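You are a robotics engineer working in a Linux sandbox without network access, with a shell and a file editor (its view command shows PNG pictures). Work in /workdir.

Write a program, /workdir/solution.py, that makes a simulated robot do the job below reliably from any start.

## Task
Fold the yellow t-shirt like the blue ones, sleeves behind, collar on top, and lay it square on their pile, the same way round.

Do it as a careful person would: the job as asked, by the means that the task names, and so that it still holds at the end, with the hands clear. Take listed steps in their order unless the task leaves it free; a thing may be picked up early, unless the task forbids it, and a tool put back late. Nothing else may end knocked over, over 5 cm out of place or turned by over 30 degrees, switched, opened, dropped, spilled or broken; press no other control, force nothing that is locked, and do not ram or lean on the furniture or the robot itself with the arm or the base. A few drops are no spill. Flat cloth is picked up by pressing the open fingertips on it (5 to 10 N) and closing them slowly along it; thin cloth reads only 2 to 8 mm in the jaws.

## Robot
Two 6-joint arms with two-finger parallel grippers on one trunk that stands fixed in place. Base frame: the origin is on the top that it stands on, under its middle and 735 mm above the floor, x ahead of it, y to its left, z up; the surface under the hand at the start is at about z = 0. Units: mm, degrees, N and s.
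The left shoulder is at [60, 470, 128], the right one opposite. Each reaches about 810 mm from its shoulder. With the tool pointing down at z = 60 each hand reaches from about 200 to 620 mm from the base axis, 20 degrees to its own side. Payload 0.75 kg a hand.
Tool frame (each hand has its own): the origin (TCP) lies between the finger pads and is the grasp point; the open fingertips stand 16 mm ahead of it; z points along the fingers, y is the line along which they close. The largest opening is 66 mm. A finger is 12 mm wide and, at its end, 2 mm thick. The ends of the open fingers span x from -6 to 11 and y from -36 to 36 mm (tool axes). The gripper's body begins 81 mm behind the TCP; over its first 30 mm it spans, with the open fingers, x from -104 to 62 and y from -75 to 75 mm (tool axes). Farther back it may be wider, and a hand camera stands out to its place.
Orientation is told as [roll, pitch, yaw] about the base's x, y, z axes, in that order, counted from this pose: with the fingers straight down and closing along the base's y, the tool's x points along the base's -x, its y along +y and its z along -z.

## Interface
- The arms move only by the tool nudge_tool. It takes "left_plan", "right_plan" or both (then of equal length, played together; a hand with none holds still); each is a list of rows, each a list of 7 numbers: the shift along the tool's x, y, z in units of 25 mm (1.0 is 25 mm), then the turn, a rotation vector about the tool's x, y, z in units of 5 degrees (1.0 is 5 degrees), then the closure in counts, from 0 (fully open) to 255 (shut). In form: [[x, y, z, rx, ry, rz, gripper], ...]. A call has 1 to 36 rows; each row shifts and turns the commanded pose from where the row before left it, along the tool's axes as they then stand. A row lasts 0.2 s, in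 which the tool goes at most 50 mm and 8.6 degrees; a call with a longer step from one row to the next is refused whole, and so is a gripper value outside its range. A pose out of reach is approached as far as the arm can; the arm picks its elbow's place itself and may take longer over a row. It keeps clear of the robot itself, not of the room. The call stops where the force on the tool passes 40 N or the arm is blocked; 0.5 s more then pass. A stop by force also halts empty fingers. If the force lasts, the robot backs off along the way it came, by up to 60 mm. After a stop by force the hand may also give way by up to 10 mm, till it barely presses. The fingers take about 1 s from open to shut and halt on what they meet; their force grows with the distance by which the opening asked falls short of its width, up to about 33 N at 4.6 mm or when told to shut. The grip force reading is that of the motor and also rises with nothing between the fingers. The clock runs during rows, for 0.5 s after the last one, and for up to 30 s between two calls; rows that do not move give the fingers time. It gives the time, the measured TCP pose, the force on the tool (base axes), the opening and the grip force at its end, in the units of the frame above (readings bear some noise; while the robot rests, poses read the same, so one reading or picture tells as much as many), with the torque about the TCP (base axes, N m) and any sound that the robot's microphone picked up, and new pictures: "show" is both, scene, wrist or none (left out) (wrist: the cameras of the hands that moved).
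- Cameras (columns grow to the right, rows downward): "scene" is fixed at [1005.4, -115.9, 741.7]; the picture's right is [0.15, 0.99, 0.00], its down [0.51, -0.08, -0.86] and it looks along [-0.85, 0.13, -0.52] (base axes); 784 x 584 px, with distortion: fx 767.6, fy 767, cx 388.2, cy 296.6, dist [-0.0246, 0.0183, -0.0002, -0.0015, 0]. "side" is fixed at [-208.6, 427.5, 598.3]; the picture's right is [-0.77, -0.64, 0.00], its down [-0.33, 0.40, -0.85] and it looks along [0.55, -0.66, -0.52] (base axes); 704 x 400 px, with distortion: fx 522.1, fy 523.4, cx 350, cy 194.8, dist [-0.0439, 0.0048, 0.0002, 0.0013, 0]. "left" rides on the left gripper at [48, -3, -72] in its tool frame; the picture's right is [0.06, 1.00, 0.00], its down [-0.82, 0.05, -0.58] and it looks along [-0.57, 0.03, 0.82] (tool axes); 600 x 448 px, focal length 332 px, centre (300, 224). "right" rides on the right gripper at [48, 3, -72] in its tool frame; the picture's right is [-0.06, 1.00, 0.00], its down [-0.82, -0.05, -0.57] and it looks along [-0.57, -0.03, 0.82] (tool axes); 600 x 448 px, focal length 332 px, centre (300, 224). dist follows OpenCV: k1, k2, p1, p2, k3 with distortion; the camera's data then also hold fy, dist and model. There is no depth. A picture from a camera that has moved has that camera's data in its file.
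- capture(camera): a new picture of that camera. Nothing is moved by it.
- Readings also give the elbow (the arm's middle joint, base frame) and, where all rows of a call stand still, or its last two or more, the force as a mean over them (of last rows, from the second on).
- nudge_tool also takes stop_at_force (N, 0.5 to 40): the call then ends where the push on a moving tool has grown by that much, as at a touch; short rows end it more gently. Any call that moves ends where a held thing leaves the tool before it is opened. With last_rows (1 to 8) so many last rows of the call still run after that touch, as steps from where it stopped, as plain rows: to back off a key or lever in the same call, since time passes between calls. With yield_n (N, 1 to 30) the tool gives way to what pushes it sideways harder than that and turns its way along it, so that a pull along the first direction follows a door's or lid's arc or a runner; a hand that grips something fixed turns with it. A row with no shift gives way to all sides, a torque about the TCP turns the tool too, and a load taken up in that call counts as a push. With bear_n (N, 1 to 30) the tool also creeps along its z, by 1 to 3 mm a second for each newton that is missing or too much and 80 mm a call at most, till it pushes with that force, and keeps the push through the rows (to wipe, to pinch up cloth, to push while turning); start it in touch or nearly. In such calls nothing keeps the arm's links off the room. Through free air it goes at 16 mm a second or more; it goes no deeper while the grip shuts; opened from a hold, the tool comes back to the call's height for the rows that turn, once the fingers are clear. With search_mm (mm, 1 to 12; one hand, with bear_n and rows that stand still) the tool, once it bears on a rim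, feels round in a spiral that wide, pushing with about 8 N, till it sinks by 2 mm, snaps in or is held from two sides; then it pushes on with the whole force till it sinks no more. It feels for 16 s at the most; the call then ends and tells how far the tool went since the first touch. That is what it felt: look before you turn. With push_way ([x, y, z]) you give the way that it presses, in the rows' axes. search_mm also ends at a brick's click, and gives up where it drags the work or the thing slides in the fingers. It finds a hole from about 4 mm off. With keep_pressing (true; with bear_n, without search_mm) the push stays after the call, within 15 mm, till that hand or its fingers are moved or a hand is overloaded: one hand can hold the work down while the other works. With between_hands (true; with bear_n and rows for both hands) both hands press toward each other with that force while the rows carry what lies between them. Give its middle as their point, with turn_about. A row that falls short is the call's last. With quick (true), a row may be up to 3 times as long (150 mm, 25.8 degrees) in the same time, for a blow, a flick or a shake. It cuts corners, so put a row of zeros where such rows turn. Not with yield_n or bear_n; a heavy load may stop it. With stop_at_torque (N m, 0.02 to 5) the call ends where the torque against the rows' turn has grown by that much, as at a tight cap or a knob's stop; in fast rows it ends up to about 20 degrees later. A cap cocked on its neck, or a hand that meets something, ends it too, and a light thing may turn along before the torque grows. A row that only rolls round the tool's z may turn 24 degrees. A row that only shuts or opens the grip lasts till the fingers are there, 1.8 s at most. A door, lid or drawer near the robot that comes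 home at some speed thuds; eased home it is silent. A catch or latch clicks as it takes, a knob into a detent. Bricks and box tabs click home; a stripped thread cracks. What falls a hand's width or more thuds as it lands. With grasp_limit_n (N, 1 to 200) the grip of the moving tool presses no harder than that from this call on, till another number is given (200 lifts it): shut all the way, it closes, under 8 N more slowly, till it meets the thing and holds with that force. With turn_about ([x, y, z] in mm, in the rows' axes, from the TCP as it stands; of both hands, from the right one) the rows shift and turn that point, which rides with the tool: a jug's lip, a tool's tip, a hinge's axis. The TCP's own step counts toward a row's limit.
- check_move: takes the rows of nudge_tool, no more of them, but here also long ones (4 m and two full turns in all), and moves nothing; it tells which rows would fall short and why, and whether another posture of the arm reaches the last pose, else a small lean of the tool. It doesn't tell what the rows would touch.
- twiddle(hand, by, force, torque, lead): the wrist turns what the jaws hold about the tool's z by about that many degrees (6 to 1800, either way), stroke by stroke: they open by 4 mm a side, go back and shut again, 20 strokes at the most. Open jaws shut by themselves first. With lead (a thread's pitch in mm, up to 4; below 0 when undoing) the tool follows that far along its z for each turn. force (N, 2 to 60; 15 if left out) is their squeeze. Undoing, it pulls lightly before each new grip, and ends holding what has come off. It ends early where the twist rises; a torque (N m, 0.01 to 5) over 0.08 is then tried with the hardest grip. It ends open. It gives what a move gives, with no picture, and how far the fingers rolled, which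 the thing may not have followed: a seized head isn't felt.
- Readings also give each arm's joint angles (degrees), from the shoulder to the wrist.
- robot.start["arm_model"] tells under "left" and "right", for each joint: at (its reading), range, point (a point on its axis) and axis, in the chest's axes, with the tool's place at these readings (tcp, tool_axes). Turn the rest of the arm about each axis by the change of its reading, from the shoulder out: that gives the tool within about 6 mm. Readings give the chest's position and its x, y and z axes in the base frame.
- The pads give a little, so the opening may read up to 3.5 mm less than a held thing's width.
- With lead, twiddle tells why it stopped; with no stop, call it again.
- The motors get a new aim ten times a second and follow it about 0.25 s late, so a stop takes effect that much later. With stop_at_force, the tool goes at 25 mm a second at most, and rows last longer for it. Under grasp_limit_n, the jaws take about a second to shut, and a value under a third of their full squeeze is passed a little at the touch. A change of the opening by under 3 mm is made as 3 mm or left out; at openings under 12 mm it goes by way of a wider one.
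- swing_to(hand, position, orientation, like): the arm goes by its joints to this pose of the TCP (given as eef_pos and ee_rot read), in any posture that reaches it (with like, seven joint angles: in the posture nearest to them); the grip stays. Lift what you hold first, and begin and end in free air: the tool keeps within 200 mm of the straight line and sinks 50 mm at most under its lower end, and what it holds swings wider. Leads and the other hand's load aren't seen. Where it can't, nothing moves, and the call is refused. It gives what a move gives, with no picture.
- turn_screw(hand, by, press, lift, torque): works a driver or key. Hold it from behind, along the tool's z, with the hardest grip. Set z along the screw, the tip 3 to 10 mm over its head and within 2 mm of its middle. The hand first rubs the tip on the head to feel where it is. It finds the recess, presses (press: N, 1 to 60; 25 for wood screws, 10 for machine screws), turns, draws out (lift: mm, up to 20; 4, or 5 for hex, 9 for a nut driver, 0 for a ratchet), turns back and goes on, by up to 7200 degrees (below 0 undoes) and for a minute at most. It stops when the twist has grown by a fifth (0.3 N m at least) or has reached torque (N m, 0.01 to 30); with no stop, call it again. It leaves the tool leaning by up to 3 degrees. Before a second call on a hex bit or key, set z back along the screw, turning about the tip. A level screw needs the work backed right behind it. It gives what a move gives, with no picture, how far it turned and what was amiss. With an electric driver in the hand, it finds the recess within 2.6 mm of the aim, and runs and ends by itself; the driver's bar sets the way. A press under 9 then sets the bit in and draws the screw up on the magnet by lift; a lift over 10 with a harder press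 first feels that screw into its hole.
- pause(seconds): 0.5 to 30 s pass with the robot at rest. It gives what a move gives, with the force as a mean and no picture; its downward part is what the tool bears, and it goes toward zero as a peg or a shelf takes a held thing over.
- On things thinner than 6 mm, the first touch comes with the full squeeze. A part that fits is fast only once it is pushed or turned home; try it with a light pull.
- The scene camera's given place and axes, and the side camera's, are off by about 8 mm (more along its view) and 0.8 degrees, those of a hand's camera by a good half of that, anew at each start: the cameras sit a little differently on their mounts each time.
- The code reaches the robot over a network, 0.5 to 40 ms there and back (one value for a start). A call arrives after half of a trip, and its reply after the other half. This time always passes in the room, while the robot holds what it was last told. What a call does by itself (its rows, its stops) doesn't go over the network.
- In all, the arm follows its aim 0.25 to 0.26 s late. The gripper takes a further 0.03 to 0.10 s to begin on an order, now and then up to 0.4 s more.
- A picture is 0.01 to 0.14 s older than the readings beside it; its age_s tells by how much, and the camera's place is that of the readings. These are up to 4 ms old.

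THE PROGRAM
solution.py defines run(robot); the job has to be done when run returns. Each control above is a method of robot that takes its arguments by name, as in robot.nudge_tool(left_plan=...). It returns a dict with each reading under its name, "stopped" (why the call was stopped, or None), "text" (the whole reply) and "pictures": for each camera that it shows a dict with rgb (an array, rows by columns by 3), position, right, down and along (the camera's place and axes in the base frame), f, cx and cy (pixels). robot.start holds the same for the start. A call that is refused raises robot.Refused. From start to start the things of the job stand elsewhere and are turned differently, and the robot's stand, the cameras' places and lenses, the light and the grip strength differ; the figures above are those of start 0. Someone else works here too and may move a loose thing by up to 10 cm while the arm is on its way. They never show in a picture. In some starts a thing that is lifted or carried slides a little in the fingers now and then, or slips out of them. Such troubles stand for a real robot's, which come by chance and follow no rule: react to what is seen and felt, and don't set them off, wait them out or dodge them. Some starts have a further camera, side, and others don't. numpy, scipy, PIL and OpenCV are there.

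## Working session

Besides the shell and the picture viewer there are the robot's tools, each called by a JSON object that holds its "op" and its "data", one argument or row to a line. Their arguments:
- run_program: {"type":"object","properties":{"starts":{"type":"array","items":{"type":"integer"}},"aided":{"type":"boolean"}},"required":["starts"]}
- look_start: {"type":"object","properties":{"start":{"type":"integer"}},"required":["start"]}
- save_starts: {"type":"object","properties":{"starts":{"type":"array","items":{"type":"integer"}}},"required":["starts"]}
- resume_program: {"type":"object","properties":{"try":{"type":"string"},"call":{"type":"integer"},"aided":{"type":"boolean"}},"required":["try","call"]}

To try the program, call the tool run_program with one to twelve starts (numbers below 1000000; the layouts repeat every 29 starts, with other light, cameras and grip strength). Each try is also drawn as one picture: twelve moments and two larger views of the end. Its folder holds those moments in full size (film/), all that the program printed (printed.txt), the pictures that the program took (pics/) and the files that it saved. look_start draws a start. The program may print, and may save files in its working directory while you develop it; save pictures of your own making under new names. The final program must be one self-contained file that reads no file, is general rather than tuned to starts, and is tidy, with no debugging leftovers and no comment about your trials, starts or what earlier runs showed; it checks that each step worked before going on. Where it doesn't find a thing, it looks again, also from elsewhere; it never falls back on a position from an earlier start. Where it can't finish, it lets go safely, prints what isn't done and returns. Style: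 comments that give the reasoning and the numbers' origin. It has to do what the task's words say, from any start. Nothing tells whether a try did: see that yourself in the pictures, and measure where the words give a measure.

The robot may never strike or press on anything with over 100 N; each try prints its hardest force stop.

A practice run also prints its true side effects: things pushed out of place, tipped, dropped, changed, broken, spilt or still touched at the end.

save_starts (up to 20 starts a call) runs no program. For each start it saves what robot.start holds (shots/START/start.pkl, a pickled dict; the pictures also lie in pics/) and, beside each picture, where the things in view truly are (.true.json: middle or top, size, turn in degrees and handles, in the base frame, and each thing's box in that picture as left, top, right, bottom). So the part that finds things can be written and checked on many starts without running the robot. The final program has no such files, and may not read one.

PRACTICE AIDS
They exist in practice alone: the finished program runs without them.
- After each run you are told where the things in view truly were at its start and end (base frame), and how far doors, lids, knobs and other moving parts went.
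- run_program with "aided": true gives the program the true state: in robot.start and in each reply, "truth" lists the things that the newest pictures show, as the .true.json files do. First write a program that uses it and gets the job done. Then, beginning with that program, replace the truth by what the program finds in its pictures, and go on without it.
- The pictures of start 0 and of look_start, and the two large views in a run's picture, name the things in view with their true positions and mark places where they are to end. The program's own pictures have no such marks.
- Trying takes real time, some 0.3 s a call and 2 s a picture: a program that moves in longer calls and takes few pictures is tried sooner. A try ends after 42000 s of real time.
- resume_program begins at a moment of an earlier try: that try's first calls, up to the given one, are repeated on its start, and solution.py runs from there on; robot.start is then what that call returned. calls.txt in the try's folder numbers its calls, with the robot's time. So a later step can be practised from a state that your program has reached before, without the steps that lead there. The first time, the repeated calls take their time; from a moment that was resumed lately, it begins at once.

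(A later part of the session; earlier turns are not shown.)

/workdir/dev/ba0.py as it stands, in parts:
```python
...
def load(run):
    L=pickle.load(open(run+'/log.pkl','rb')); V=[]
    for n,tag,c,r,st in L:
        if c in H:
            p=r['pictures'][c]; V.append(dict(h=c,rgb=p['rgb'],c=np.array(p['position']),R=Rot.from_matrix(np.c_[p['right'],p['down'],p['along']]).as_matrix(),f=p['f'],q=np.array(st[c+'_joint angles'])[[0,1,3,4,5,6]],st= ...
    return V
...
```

```bash
cd /workdir && cat dev/harness.py dev/e5.py dev/mk.sh dev/crop.py dev/mont.py
```

```text
# ---- development harness
import os, pickle, time, re, sys
T0=time.time()
START=int(re.search(r'start(\d+)',os.getcwd()).group(1)) if re.search(r'start(\d+)',os.getcwd()) else -1
def log(*a):
    with open('log.txt','a') as f: print(*a,file=f)
np.set_printoptions(precision=1,suppress=True,linewidth=200)
class Spy:
    def __init__(s,robot): s.r=robot; s.start=robot.start; s.Refused=robot.Refused; s.n=0; s.truth=robot.start.get('truth'); s.t=0
    def __getattr__(s,name):
        def f(**kw):
            t=time.time(); r=getattr(s.r,name)(**kw); s.n+=1
            if r.get('truth'): s.truth=r['truth']
            if name!='capture':
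                hs=[h for h in HANDS if h+'_plan' in kw]
                odd=[x[:150] for x in r['text'].split('\n') if not re.match(r'(t:|left_|right_|chest|(left|right) joints allow)',x)]
                log(f"  c{s.n} t={r['t']} (+{r['t']-s.t:.1f} sim, {time.time()-t:.0f} real)",len(kw.get(hs[0]+'_plan')) if hs else name,{k:v for k,v in kw.items() if 'plan' not in k} or '',*[f"{h[0]}:{np.round(r[h+'_eef_pos']).astype(int).tolist()} F{np.round(r[h+'_ft_force']).astype(int).tolist()} w{r[h+'_width']}" for h in hs],odd or '')
                s.t=r['t']
            return r
        return f
def shirt_truth(robot):
    return ([t for t in robot.truth or [] if 'yellow' in t['name']] or [None])[0]
def save_top(name,colour):
    cv2.imwrite(name+'.jpg',np.clip(colour[::-1,::-1,::-1]*215,0,255).astype(np.uint8))
def snap(robot,tag,cams=('scene','side')):
    for c in cams:
        r=robot.capture(camera=c); cv2.imwrite(f's{robot.n:03d}_{tag}_{c}.jpg',np.asarray(r['pictures'][c]['rgb'])[...,::-1])
    t=shirt_truth(robot)
    log(tag,'call',robot.n,{k:t[k] for k in ('own_corners','neck','lies_open','top_z')} if t else '')
def dump(name,obj):
    pickle.dump(obj,open(name+'.pkl','wb'))
def vdump(name,views): dump(name,[v.__dict__ for v in views])
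def vload(name):
    out=[]
    for d in pickle.load(open(name,'rb')):
        v=View.__new__(View); v.__dict__.update(d); out.append(v)
    return out
def setup(robot,fresh=False):
    robot=Spy(robot); arms=Arms(robot); eyes=Eyes(arms); f=f'/workdir/cal/{START}.pkl'
    if os.path.exists(f) and not fresh:
        arms.zero_error,arms.mount_error,eyes.fingers=pickle.load(open(f,'rb'))
        arms.closure={h:0 if arms.width(h)>20 else 255 for h in HANDS}
    else:
        t=time.process_time(); views,share=eyes.calibrate(); log('calib',share,len(views),time.process_time()-t,arms.zero_error,arms.mount_error)
        os.makedirs('/workdir/cal',exist_ok=True); pickle.dump((arms.zero_error,arms.mount_error,eyes.fingers),open(f,'wb')); vdump('calviews',views)
    return robot,arms,eyes
def tips_now(arms): return {h:tip_of(h,arms.joints(h))[0] for h in HANDS}
def look(robot,eyes,tag):
    views=eyes.survey(); vdump('v_'+tag,views); save_top('top_'+tag,top_view(views)[0]); snap(robot,tag,('scene',))
def run(robot):
    robot,arms,eyes=setup(robot)
    t=shirt_truth(robot); c=np.array(t['centre'][:2]); tips=sorted([np.array(p[:2]) for p in t['own_corners'][2:]],key=lambda p:-p[1])
    T={}
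    for h,p in zip(HANDS,tips):
        d=unit(p-c); T[h]=(p-d*7,across(d),0)
    cost,J=choose_pinches(T)
    log('pinch',pinch(arms,J,40,hover=130))
    tp=tips_now(arms)
    carry(arms,{h:[tp[h]+UP*80,[450,120*SIDE[h],380],[450,150*SIDE[h],380]] for h in HANDS}); snap(robot,'up',('scene',))
    carry(arms,{h:[[450,280*SIDE[h],380]] for h in HANDS},step=5,stop_at_force={4:3,1:4,20:5,19:6,15:4,11:5}[START]); snap(robot,'taut',('scene','side'))
    tp=tips_now(arms); w=(tp['left'][1]-tp['right'][1])/2-8; log('half',w)
    y0=-30
    carry(arms,{h:[[490,y0+w*SIDE[h],330],[440,y0+w*SIDE[h],270],[170,y0+w*SIDE[h],25]] for h in HANDS}); snap(robot,'laid',('scene',))
    arms.still({h:closure_for(40) for h in HANDS})
    carry(arms,{h:[[170,y0+w*SIDE[h],130]] for h in HANDS},closure={h:0 for h in HANDS})
    look(robot,eyes,'1')
    t=shirt_truth(robot); a,b=sorted([np.array(p[:2]) for p in t['own_corners'][:2]],key=lambda p:-p[1])
    u=unit(a-b); n=across(u); n=n if n@(np.array(t['centre'][:2])-a)>0 else -n
    cost,J=choose_pinches({'left':(a-u*14+n*10,n,0),'right':(b+u*14+n*10,n,0)})
    log('pinch',pinch(arms,J,44,hover=80)); snap(robot,'hem',HANDS)
    tp=tips_now(arms); w=np.linalg.norm(tp['left']-tp['right'])/2; log('half',w)
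    carry(arms,{h:[tp[h]+UP*60,[330,y0+w*SIDE[h],300],[400,y0+w*SIDE[h],500]] for h in HANDS}); snap(robot,'hang',('scene','side'))
    carry(arms,{h:[[550,y0+w*SIDE[h],480],[500,y0+w*SIDE[h],400],[150,y0+w*SIDE[h],70],[85,y0+w*SIDE[h],15]] for h in HANDS}); snap(robot,'laid2',('scene',))
    arms.still({h:closure_for(40) for h in HANDS})
    carry(arms,{h:[[85,y0+w*SIDE[h],130]] for h in HANDS},closure={h:0 for h in HANDS})
    look(robot,eyes,'2')
#!/bin/bash
cd /workdir; cat src/[a-y]_*.py dev/harness.py "$@" > solution.py; python3 -m py_compile solution.py && date
import sys,glob,cv2,numpy as np,os,re
sys.path.insert(0,'/workdir/dev'); from mont import mont
# usage: crop.py width cols files...   (top_* pictures are cropped to the middle of the table)
fs=[]
for a in sys.argv[3:]:
    g=sorted(glob.glob(a)); fs+=g or [None]
ims=[]
for f in fs:
    if f is None: ims.append(np.zeros((30,40,3),np.uint8)); continue
    im=cv2.imread(f)
    if os.path.basename(f).startswith('top'): im=im[60:420,150:630].copy()
    w=int(sys.argv[1]); s=min(w/im.shape[1],w*.75/im.shape[0]); im=cv2.resize(im,None,fx=s,fy=s,interpolation=cv2.INTER_AREA if s<1 else cv2.INTER_CUBIC)
    m=re.search(r'start(\d+)',f); cv2.putText(im,(m.group(1)+' ' if m else '')+os.path.basename(f)[:-4],(4,14),0,0.5,(0,0,255),2); ims.append(im)
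mont(ims,'/workdir/view/a.jpg',int(sys.argv[1]),int(sys.argv[2]))
import sys,cv2,numpy as np,glob,os
def mont(files,out,w=600,cols=3):
    ims=[]
    for f in files:
        im=cv2.imread(f) if isinstance(f,str) else f
        s=min(w/im.shape[1],w*.75/im.shape[0]); im=cv2.resize(im,None,fx=s,fy=s,interpolation=cv2.INTER_AREA if s<1 else cv2.INTER_CUBIC)
        c=np.zeros((int(w*.75)+1,w+1,3),np.uint8); c[:im.shape[0],:im.shape[1]]=im
        if isinstance(f,str): cv2.putText(c,os.path.basename(f)[:-4],(4,16),0,0.55,(0,0,255),2)
        ims.append(c)
    while len(ims)%cols: ims.append(np.zeros_like(ims[0]))
    cv2.imwrite(out,np.vstack([np.hstack(ims[i:i+cols]) for i in range(0,len(ims),cols)]),[1,88])
if __name__=='__main__':
    fs=[]
    for a in sys.argv[3:]: fs+=sorted(glob.glob(a))
    mont(fs,'/workdir/view/a.jpg',int(sys.argv[1]),int(sys.argv[2]))
```

```bash
cd /workdir && python3 dev/crop.py 640 3 'runs/009_start*/top_2.jpg' && cp view/a.jpg view/b.jpg && python3 dev/crop.py 640 3 'runs/009_start*/top_1.jpg' && ls runs/009_start19 && cat shots/0/pics/*scene*.true.json | head -80
```

```text
calls.txt
calviews.pkl
film
film.png
log.txt
pics
printed.txt
s038_up_scene.jpg
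s040_taut_scene.jpg
s041_taut_side.jpg
s043_laid_scene.jpg
s052_1_scene.jpg
s058_hem_left.jpg
s059_hem_right.jpg
s061_hang_scene.jpg
s062_hang_side.jpg
s064_laid2_scene.jpg
s073_2_scene.jpg
solution.py
top_1.jpg
top_2.jpg
v_1.pkl
v_2.pkl
{"time_s": 0.0, "things": [{"name": "yellow t-shirt", "centre": [210.0, -41.0, 31.0], "corners": [[102.0, 21.0, 19.0], [125.0, -75.0, 74.0], [295.0, -135.0, 2.0], [287.0, 30.0, 5.0]], "top_z": 101.0, "own_corners": [[180.0, -57.0, 8.0], [206.0, -60.0, 1.0], [280.0, -119.0, 1.0], [169.0, 54.0, 2.0]], "lies_open": 0.21, "neck": [251.0, -18.0, 2.0], "box": [284, 384, 425, 521]}, {"name": "folded blue t-shirt", "centre": [271.0, -322.0, 31.0], "size": [189.0, 229.0, 21.0], "yaw": -55.0, "tilt": 0, "foot_top_z": [21.0, 42.0], "box": [39, 435, 236, 595]}, {"name": "folded blue t-shirt", "centre": [274.0, -322.0, 10.0], "size": [189.0, 229.0, 21.0], "yaw": -56.0, "tilt": 0, "foot_top_z": [0.0, 21.0], "box": [42, 505, 237, 597]}]}
```

View /workdir/view/a.jpg

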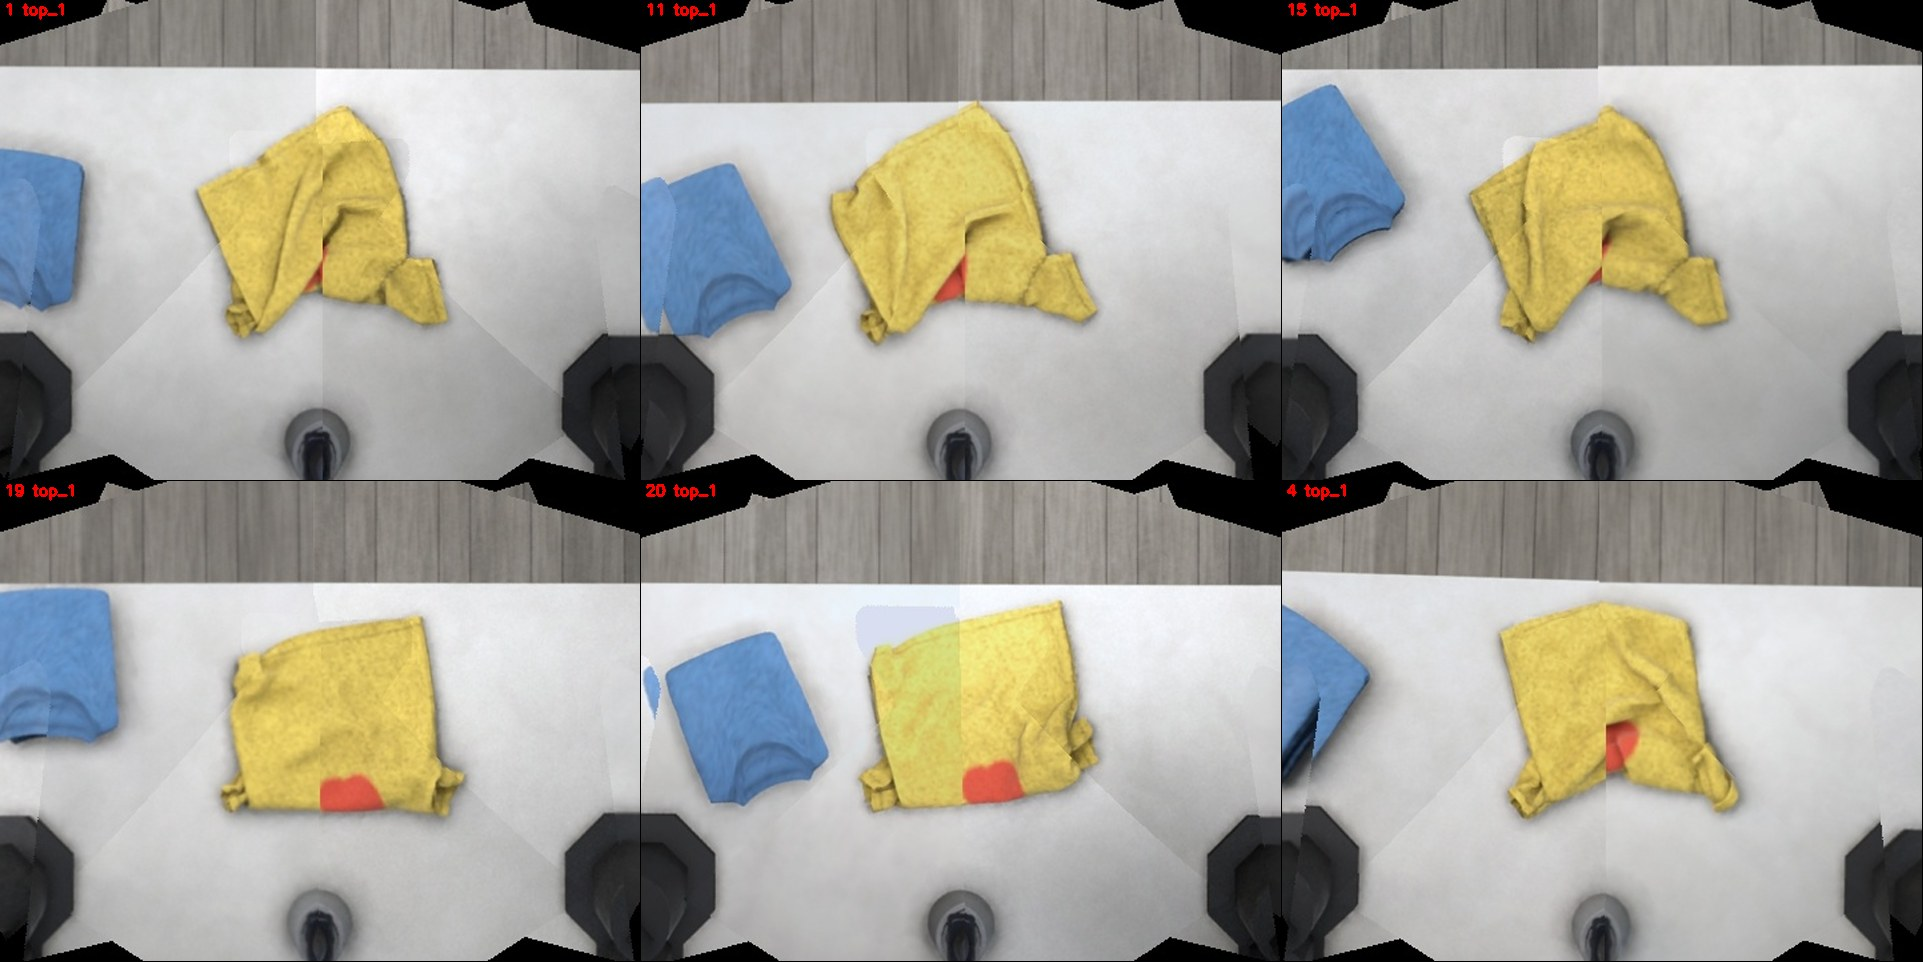

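View /workdir/view/b.jpg

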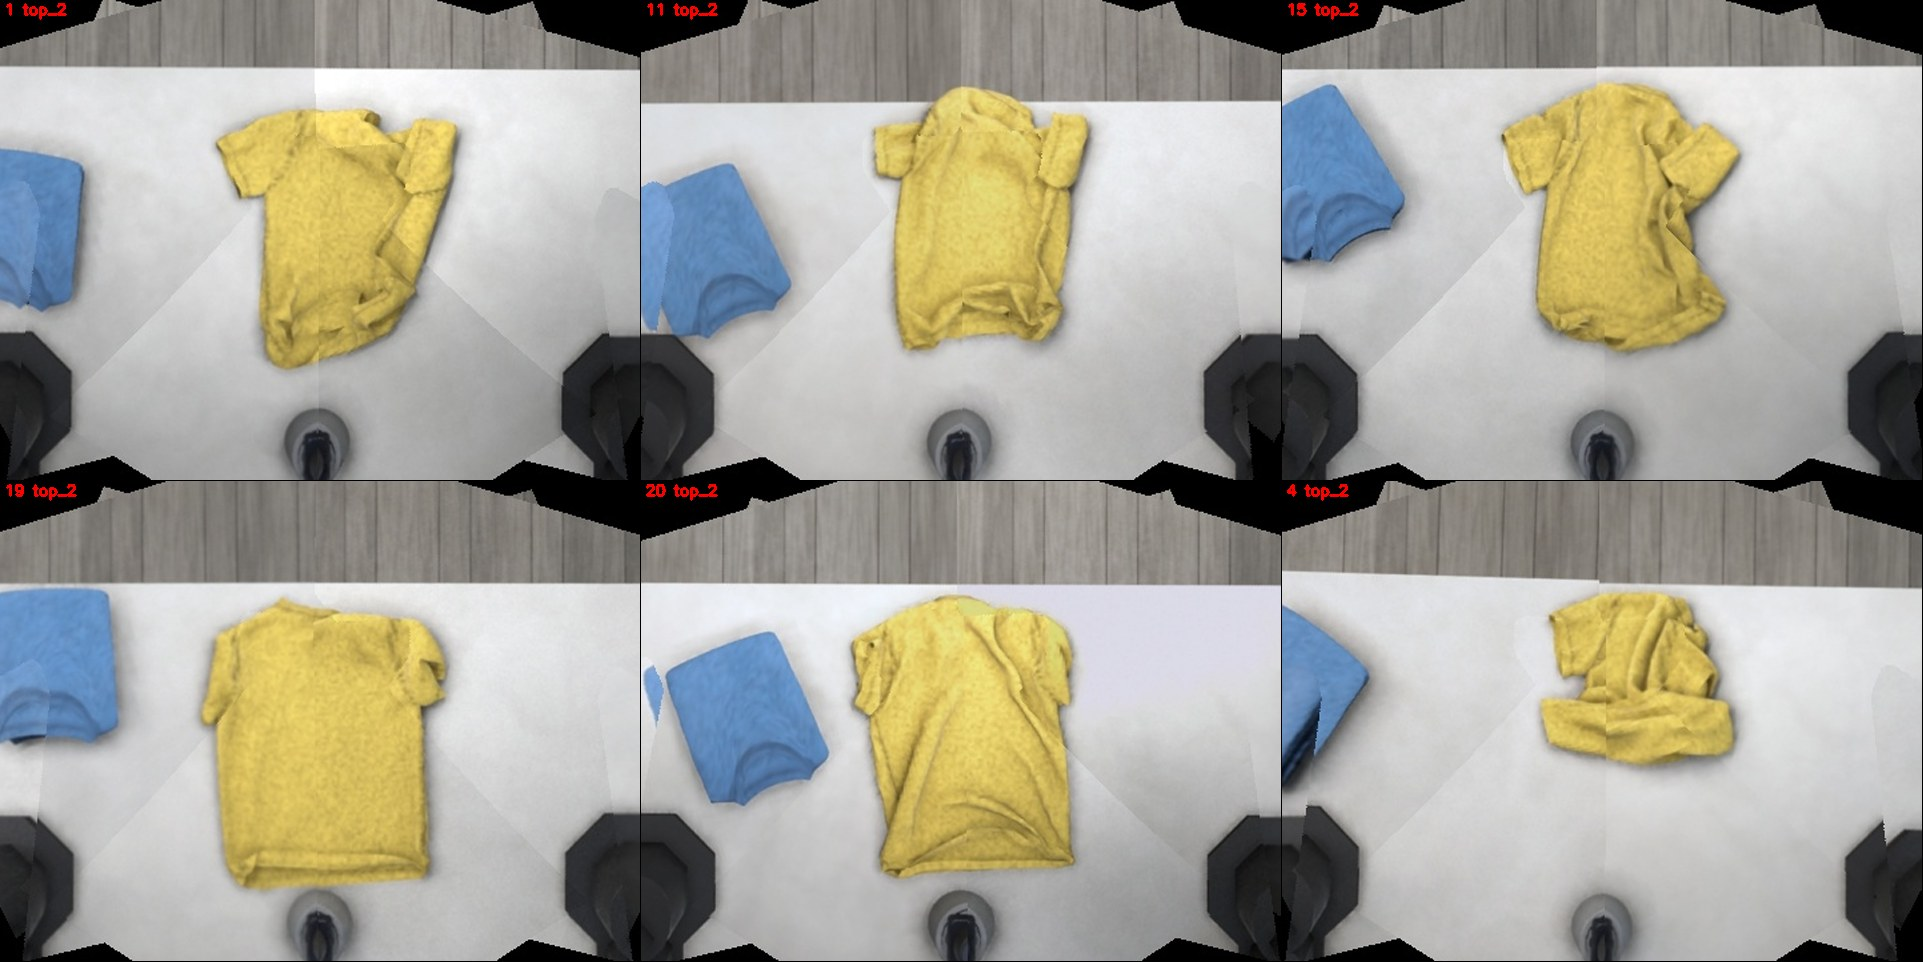

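View /workdir/start0/pics/000_scene.png

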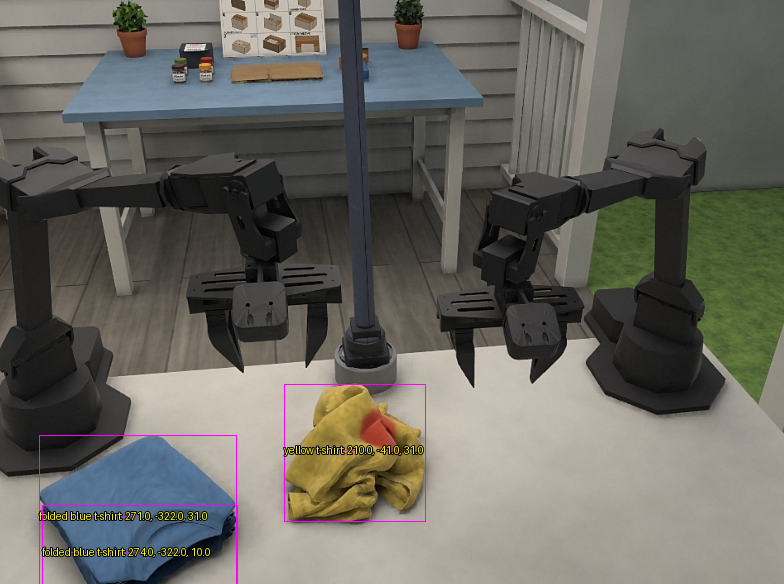

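```bash
cd /workdir && cat > dev/lay.py <<'E'
import json,glob,numpy as np
for s in range(29):
    sh=None;pl=None
    for f in sorted(glob.glob(f'shots/{s}/pics/*.true.json')):
        for t in json.load(open(f))['things']:
            if 'yellow' in t['name']: sh=t
            elif 'blue' in t['name'] and t['centre'][2]>25: pl=t
    if sh:
        a,b=np.array(sh['own_corners'][2:])
        print(s,sh['centre'][:2],'tip2->tip3 bearing',round(np.degrees(np.arctan2(*(b-a)[1::-1]))),a[:2],b[:2],pl and (pl['centre'][:2],pl['yaw']))
    else: print(s,None)
E
python3 dev/lay.py; cat runs/009_start19/log.txt | cut -c1-260; grep -h -A3 -B3 "40" runs/008_start*/log.txt | grep -i "stop" | cut -c1-300 | head
```

```text
0 [210.0, -41.0] tip2->tip3 bearing 123 [ 280. -119.] [169.  54.] ([271.0, -322.0], -55.0)
1 [304.0, 53.0] tip2->tip3 bearing -85 [278. 153.] [295. -51.] ([315.0, 444.0], 82.0)
2 [301.0, -171.0] tip2->tip3 bearing -65 [242. -85.] [ 329. -270.] None
3 [149.0, 183.0] tip2->tip3 bearing 124 [221. 107.] [106. 277.] ([167.0, -238.0], -70.0)
4 [321.0, 76.0] tip2->tip3 bearing -76 [280. 172.] [328. -27.] ([321.0, 482.0], 55.0)
5 [314.0, 115.0] tip2->tip3 bearing -71 [265. 207.] [332.  13.] ([310.0, 334.0], 58.0)
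6 [280.0, 38.0] tip2->tip3 bearing -58 [211. 116.] [319. -57.] ([416.0, 303.0], 93.0)
7 [220.0, 141.0] tip2->tip3 bearing 113 [275.  52.] [196. 241.] ([162.0, -197.0], -69.0)
8 [364.0, -190.0] tip2->tip3 bearing -89 [344. -88.] [ 349. -293.] ([254.0, 247.0], 56.0)
9 [205.0, 213.0] tip2->tip3 bearing 91 [224. 111.] [221. 316.] ([161.0, -188.0], -112.0)
10 [216.0, 73.0] tip2->tip3 bearing 139 [305.  18.] [151. 153.] ([249.0, -233.0], -102.0)
11 [291.0, -48.0] tip2->tip3 bearing -57 [221.  29.] [ 332. -142.] ([286.0, 370.0], 113.0)
12 [243.0, 78.0] tip2->tip3 bearing -43 [156. 136.] [305.  -5.] ([295.0, 347.0], 69.0)
13 [131.0, 150.0] tip2->tip3 bearing 100 [167.  52.] [130. 254.] ([152.0, -234.0], -66.0)
14 [130.0, 101.0] tip2->tip3 bearing 107 [176.   8.] [116. 204.] ([123.0, -192.0], -109.0)
15 [273.0, 66.0] tip2->tip3 bearing -58 [204. 144.] [313. -29.] ([394.0, 415.0], 119.0)
16 [82.0, 224.0] tip2->tip3 bearing 99 [115. 126.] [ 83. 328.] ([169.0, -194.0], -103.0)
17 [107.0, 153.0] tip2->tip3 bearing 139 [196.  98.] [ 42. 233.] ([93.0, -240.0], -100.0)
18 [299.0, -197.0] tip2->tip3 bearing -72 [ 251. -104.] [ 314. -299.] ([202.0, 221.0], 81.0)
19 [313.0, 55.0] tip2->tip3 bearing -59 [245. 134.] [352. -41.] ([380.0, 393.0], 91.0)
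20 [257.0, -32.0] tip2->tip3 bearing -85 [231.  69.] [ 248. -136.] ([303.0, 320.0], 112.0)
21 [146.0, 36.0] tip2->tip3 bearing 121 [213. -44.] [109. 132.] ([271.0, -274.0], -79.0)
22 [314.0, -114.0] tip2->tip3 bearing -65 [255. -28.] [ 343. -213.] ([253.0, 188.0], 64.0)
23 [327.0, 76.0] tip2->tip3 bearing -58 [258. 154.] [367. -19.] ([321.0, 367.0], 122.0)
24 [168.0, 161.0] tip2->tip3 bearing 126 [243.  88.] [121. 253.] ([140.0, -228.0], -94.0)
25 [296.0, -115.0] tip2->tip3 bearing -75 [254. -20.] [ 306. -218.] ([278.0, 303.0], 86.0)
26 [127.0, 161.0] tip2->tip3 bearing 112 [181.  72.] [104. 261.] ([179.0, -118.0], -89.0)
27 [311.0, -143.0] tip2->tip3 bearing -78 [273. -47.] [ 317. -247.] ([291.0, 242.0], 54.0)
28 [176.0, 138.0] tip2->tip3 bearing 93 [198.  37.] [188. 241.] ([85.0, -229.0], -73.0)
  c1 t=2.6 (+2.6 sim, 2 real) 10  l:[343, 168, 263] F[-10, 8, -7] w66.0 r:[346, -165, 258] F[11, 10, 6] w66.0 
  c4 t=6.6 (+4.0 sim, 3 real) 17  l:[233, 134, 449] F[1, 0, -5] w66.0 r:[224, -141, 453] F[1, 4, -2] w66.0 
  c7 t=9.2 (+2.6 sim, 2 real) 9  l:[194, 250, 246] F[-1, -5, 5] w66.0 r:[198, -247, 251] F[0, 6, 4] w66.0 
  c10 t=10.4 (+1.2 sim, 1 real) 3  l:[222, 189, 333] F[1, 4, -5] w66.0 r:[223, -193, 328] F[0, -5, -5] w66.0 
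  c13 t=18.4 (+8.0 sim, 5 real) 36  l:[179, 323, 305] F[4, -1, 3] w66.0 r:[178, -322, 304] F[5, 0, 3] w66.0 
  c14 t=19.9 (+1.5 sim, 1 real) 4  l:[191, 331, 340] F[5, 0, 3] w66.0 r:[188, -330, 339] F[2, -3, 4] w66.0 
  c17 t=21.9 (+2.0 sim, 1 real) 7  l:[441, 348, 413] F[-9, -2, -5] w66.0 r:[442, -342, 412] F[-9, 0, -5] w66.0 
  c20 t=23.7 (+1.8 sim, 1 real) 6  l:[408, 160, 257] F[1, 0, 3] w66.0 r:[408, -160, 254] F[-1, -1, 2] w66.0 
  c23 t=26.1 (+2.4 sim, 2 real) 9  l:[216, 167, 230] F[6, -5, 3] w66.0 r:[218, -169, 232] F[6, 5, 3] w66.0 
  c26 t=27.8 (+1.7 sim, 1 real) 5  l:[180, 142, 326] F[2, -1, -4] w66.0 r:[179, -145, 326] F[2, 1, -3] w66.0 
  c29 t=29.9 (+2.1 sim, 1 real) 6  l:[213, 270, 283] F[2, -2, 5] w66.0 r:[215, -267, 282] F[3, 3, 4] w66.0 
calib 0.7431192660550459 20 4.0503094829999995 {'left': array([-0.4,  0.7,  0.1,  0.8,  0.2,  0.2]), 'right': array([ 0.8,  0.2,  0. , -2.5,  0.1,  0.8])} {'left': array([ 2.3, -2.7, -4.7, -0.2,  0.1,  0.1]), 'right': array([ 0.8, -0.7, -0.4,  0.1, -0. ,  0. ]
  c32 t=39.8 (+9.9 sim, 6 real) 27  l:[247, 134, 146] F[-4, 7, -2] w66.0 r:[345, -35, 146] F[-9, -14, -5] w66.0 
  c33 t=40.9 (+1.1 sim, 4 real) 3  l:[251, 123, 51] F[0, -2, 4] w40.0 r:[349, -32, 49] F[1, 2, 4] w40.0 
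  c34 t=41.6 (+0.7 sim, 10 real) 1  l:[250, 129, 31] F[2, -1, 5] w40.0 r:[349, -32, 27] F[2, 1, 4] w40.0 
  c35 t=42.5 (+0.9 sim, 19 real) 2 {'bear_n': 6.0} l:[250, 128, 26] F[1, 0, 6] w40.0 r:[350, -32, 22] F[1, 3, 5] w40.0 
  c36 t=49.3 (+6.8 sim, 234 real) 4 {'bear_n': 6.0} l:[247, 125, 25] F[-3, 2, 9] w8.7 r:[351, -31, 21] F[3, 5, 10] w2.8 
pinch {'left': 8.7, 'right': 2.8}
  c37 t=52.6 (+3.3 sim, 82 real) 14  l:[448, 149, 382] F[15, -13, 13] w5.0 r:[447, -148, 380] F[15, 13, 13] w2.8 
up call 38 {'own_corners': [[507.0, -106.0, 122.0], [484.0, 170.0, 172.0], [454.0, 160.0, 352.0], [455.0, -146.0, 365.0]], 'neck': [451.0, -49.0, 243.0], 'lies_open': 0.15, 'top_z': 391.0}
  c39 t=55.4 (+2.8 sim, 49 real) 28 {'stop_at_force': 6} l:[429, 166, 386] F[-11, 5, -13] w4.7 r:[425, -165, 387] F[-12, -6, -13] w2.8 ["stopped in row 11 (left hand): the force on the tool changed by as much as was asked; the commanded pose now lies on the ro
taut call 41 {'own_corners': [[486.0, -95.0, 131.0], [474.0, 158.0, 169.0], [436.0, 176.0, 356.0], [433.0, -163.0, 372.0]], 'neck': [433.0, -36.0, 247.0], 'lies_open': 0.16, 'top_z': 391.0}
half 151.84177594584142
  c42 t=58.8 (+3.4 sim, 54 real) 14  l:[182, 124, 48] F[0, -3, 5] w4.7 r:[188, -192, 51] F[0, 3, 3] w2.8 ['right hand out of reach, approached as far as the arm can: row 14 (row 14: joint 6 at its end (1 is at the shoulder); short by 13.0 mm and 2.0 degrees']
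laid call 43 {'own_corners': [[457.0, -154.0, 7.0], [388.0, 113.0, 7.0], [194.0, 140.0, 19.0], [194.0, -188.0, 38.0]], 'neck': [308.0, -72.0, 2.0], 'lies_open': 0.53, 'top_z': 61.0}
  c44 t=60.6 (+1.8 sim, 17 real) 1  l:[181, 124, 48] F[-1, 1, 0] w39.7 r:[188, -193, 51] F[0, 1, -1] w39.7 
  c45 t=61.8 (+1.2 sim, 12 real) 3  l:[161, 132, 140] F[0, 0, -6] w65.7 r:[164, -193, 133] F[1, 1, -6] w65.7 
  c46 t=69.4 (+7.6 sim, 7 real) 35  l:[243, 160, 423] F[-1, -1, -6] w65.7 r:[237, -161, 420] F[-3, -6, -10] w65.7 
  c49 t=71.2 (+1.8 sim, 1 real) 6  l:[341, 284, 395] F[-1, 2, -1] w65.7 r:[342, -280, 382] F[-3, -4, -3] w65.7 
1 call 52 {'own_corners': [[457.0, -155.0, 5.0], [386.0, 114.0, 10.0], [198.0, 142.0, 1.0], [170.0, -181.0, 17.0]], 'neck': [308.0, -73.0, 2.0], 'lies_open': 0.56, 'top_z': 53.0}
  c53 t=75.0 (+3.8 sim, 2 real) 14  l:[382, 102, 96] F[-6, 6, 0] w65.7 r:[446, -148, 99] F[-11, -9, -2] w65.7 
  c54 t=75.9 (+0.9 sim, 1 real) 2  l:[384, 94, 54] F[1, -1, 4] w43.7 r:[448, -139, 49] F[2, 2, 3] w43.7 
  c55 t=76.6 (+0.7 sim, 4 real) 1  l:[381, 94, 31] F[3, -2, 4] w43.7 r:[445, -142, 27] F[2, 2, 4] w43.7 
  c56 t=77.5 (+0.9 sim, 6 real) 2 {'bear_n': 6.0} l:[382, 94, 25] F[1, -1, 4] w43.7 r:[445, -142, 21] F[2, 2, 4] w43.7 
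  c57 t=84.3 (+6.8 sim, 94 real) 4 {'bear_n': 6.0} l:[381, 92, 20] F[2, -3, 10] w3.4 r:[444, -141, 20] F[-7, -6, 8] w4.3 
pinch {'left': 3.4, 'right': 4.3}
hem call 59 {'own_corners': [[450.0, -155.0, 1.0], [379.0, 104.0, 18.0], [198.0, 142.0, 1.0], [172.0, -181.0, 20.0]], 'neck': [311.0, -73.0, 3.0], 'lies_open': 0.55, 'top_z': 51.0}
half 122.2110695520053
  c60 t=89.2 (+4.9 sim, 42 real) 21  l:[396, 97, 496] F[11, -12, 17] w3.4 r:[394, -153, 496] F[5, 5, 5] w3.7 
hang call 62 {'own_corners': [[412.0, -154.0, 477.0], [394.0, 101.0, 486.0], [357.0, 98.0, 154.0], [398.0, -169.0, 144.0]], 'neck': [404.0, -1.0, 84.0], 'lies_open': 0.15, 'top_z': 512.0}
  c63 t=95.0 (+5.8 sim, 53 real) 25  l:[81, 99, 36] F[4, 6, 4] w3.4 r:[91, -164, 28] F[4, -7, 1] w3.7 
laid2 call 64 {'own_corners': [[104.0, -161.0, 12.0], [87.0, 110.0, 24.0], [350.0, 99.0, 1.0], [378.0, -175.0, 1.0]], 'neck': [471.0, 5.0, 2.0], 'lies_open': 0.81, 'top_z': 46.0}
  c65 t=96.2 (+1.2 sim, 9 real) 1  l:[81, 99, 36] F[2, 4, 3] w40.3 r:[91, -163, 28] F[3, -5, 4] w39.4 
  c66 t=97.4 (+1.2 sim, 9 real) 3  l:[72, 101, 136] F[1, 0, -6] w66.0 r:[79, -162, 129] F[0, 1, -7] w66.0 
  c67 t=102.2 (+4.8 sim, 4 real) 21  l:[244, 163, 426] F[0, 0, -6] w66.0 r:[246, -165, 415] F[-1, 0, -6] w66.0 
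  c70 t=104.0 (+1.8 sim, 1 real) 6  l:[343, 285, 395] F[1, 0, 4] w66.0 r:[338, -280, 383] F[-3, -5, -6] w66.0 
2 call 73 {'own_corners': [[83.0, -161.0, 25.0], [68.0, 112.0, 12.0], [350.0, 99.0, 1.0], [378.0, -175.0, 1.0]], 'neck': [471.0, 5.0, 2.0], 'lies_open': 0.85, 'top_z': 39.0}
  c17 t=21.8 (+4.3 sim, 60 real) 21  l:[307, 290, 196] F[-3, 0, -3] w0.0 r:[312, -292, 193] F[-3, -2, -2] w1.8 ['stopped in row 16 (left hand): the held thing left the tool; the commanded pose is now the measured one']
  c12 t=19.9 (+1.3 sim, 14 real) 1  l:[296, 280, 497] F[-4, 2, -13] w0.0 r:[292, -290, 494] F[3, 2, 6] w7.4 ['stopped in row 1 (left hand): the held thing left the tool; the commanded pose is now the measured one']
  c17 t=25.0 (+5.1 sim, 66 real) 21  l:[133, 256, 52] F[1, -1, -7] w0.0 r:[145, -261, 60] F[-2, 1, -4] w7.1 ['stops so far: 1, the hardest at 41 N', 'stopped in row 21 (right hand): the force on the tool passed its limit at 41 N (the readings are from after the stop); the commanded pose is now the m
  c19 t=27.0 (+2.0 sim, 22 real) 1  l:[134, 256, 54] F[-1, 0, -2] w66.0 r:[144, -260, 60] F[-3, 1, 2] w66.0 ['stops so far: 1, the hardest at 41 N']
  c20 t=28.3 (+1.3 sim, 10 real) 4  l:[127, 278, 175] F[1, -1, -4] w66.0 r:[134, -291, 171] F[1, 1, -5] w66.0 ['stops so far: 1, the hardest at 41 N']
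  c21 t=32.7 (+4.4 sim, 4 real) 19  l:[243, 160, 427] F[-3, 5, -9] w66.0 r:[244, -174, 421] F[-2, -5, -9] w66.0 ['stops so far: 1, the hardest at 41 N']
  c24 t=34.5 (+1.8 sim, 1 real) 6  l:[346, 276, 390] F[0, -1, 3] w66.0 r:[340, -289, 389] F[0, 0, 4] w66.0 ['stops so far: 1, the hardest at 41 N']
  c10 t=16.4 (+1.1 sim, 15 real) 2  l:[276, 188, 486] F[-1, -10, 0] w3.2 r:[274, -183, 486] F[-7, 3, -18] w1.9 ['stops so far: 1, the hardest at 40 N', 'stopped in row 2 (right hand): the force on the tool passed its limit at 40 N (the readings are from after the stop); the commanded pose is now the
  c12 t=17.6 (+1.2 sim, 19 real) 3  l:[276, 189, 478] F[-2, -8, -5] w3.2 r:[271, -184, 481] F[-8, 4, -16] w1.9 ['stops so far: 2, the hardest at 40 N', 'stopped in row 3 (right hand): the force on the tool passed its limit at 40 N (the readings are from after the stop); the commanded pose is now the
  c17 t=19.5 (+1.9 sim, 27 real) 21  l:[382, 184, 456] F[-4, -7, -6] w2.9 r:[381, -178, 458] F[11, 16, 11] w1.9 ['stops so far: 3, the hardest at 40 N', 'stopped in row 6 (left hand): the arm was blocked; the commanded pose is now the measured one']
```

```bash
cd /workdir && python3 dev/crop.py 600 3 'runs/009_start19/s0*.jpg'; cat dev/tab.py | head -30
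```

```text
import sys; sys.path.insert(0,'/workdir/dev')
import pickle,json,numpy as np,cv2
def proj(p,P):
    R=np.array([p['right'],p['down'],p['along']]); X=(P-p['position'])@R.T
    x=X[...,:2]/X[...,2:]; d=p.get('dist',np.zeros(5)); r2=(x**2).sum(-1,keepdims=True)
    x=x*(1+d[0]*r2+d[1]*r2**2); u=x*p['f']+[p['cx'],p['cy']]; u[X[...,2]<0]=-1
    return u.astype(np.float32)
xs=np.arange(-250,760,4.); ys=np.arange(900,-900,-4.)
P=np.stack(np.broadcast_arrays(xs[::-1,None],ys[None,:],0.),-1)
ims=[]
for s in range(29):
    d=pickle.load(open(f'shots/{s}/start.pkl','rb')); out=np.zeros(P.shape,np.uint8)
    for c,p in d['pictures'].items():
        u=proj(p,P); im=cv2.remap(p['rgb'],u[...,0],u[...,1],cv2.INTER_LINEAR)
        out=np.where((im.astype(int).sum(2)>out.astype(int).sum(2))[...,None],im,out)
    out=np.ascontiguousarray(out[...,::-1])
    px=lambda x,y:(int((900-y)/4),int((756-x)/4))
    for x in (0,500): cv2.line(out,px(x,900),px(x,-900),(0,0,255),1)
    for y in (470,-470): cv2.circle(out,px(60,y),25,(0,0,0),-1)
    cv2.circle(out,px(0,0),11,(0,0,0),-1)
    for c in ('scene','side'):
      for t in json.load(open(f'shots/{s}/pics/000_{c}.true.json'))['things']:
        if 'yaw' in t: cv2.fillPoly(out,[np.int32([px(*(np.array(t['centre'][:2])+np.array([[np.cos(a:=np.radians(t['yaw'])),-np.sin(a)],[np.sin(a),np.cos(a)]])@[i*94,j*114])) for i,j in((1,1),(1,-1),(-1,-1),(-1,1))])],(255,100,0))
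        else: cv2.circle(out,px(*t['centre'][:2]),22,(0,220,255),-1)
    cv2.putText(out,str(s),(5,25),0,0.9,(0,0,255),2); ims.append(cv2.resize(out,None,fx=.8,fy=.8,interpolation=cv2.INTER_AREA))
ims.append(ims[0]*0)
cv2.imwrite('view/a.jpg',np.vstack([np.hstack(ims[i*5:i*5+5]) for i in range(6)]))
```

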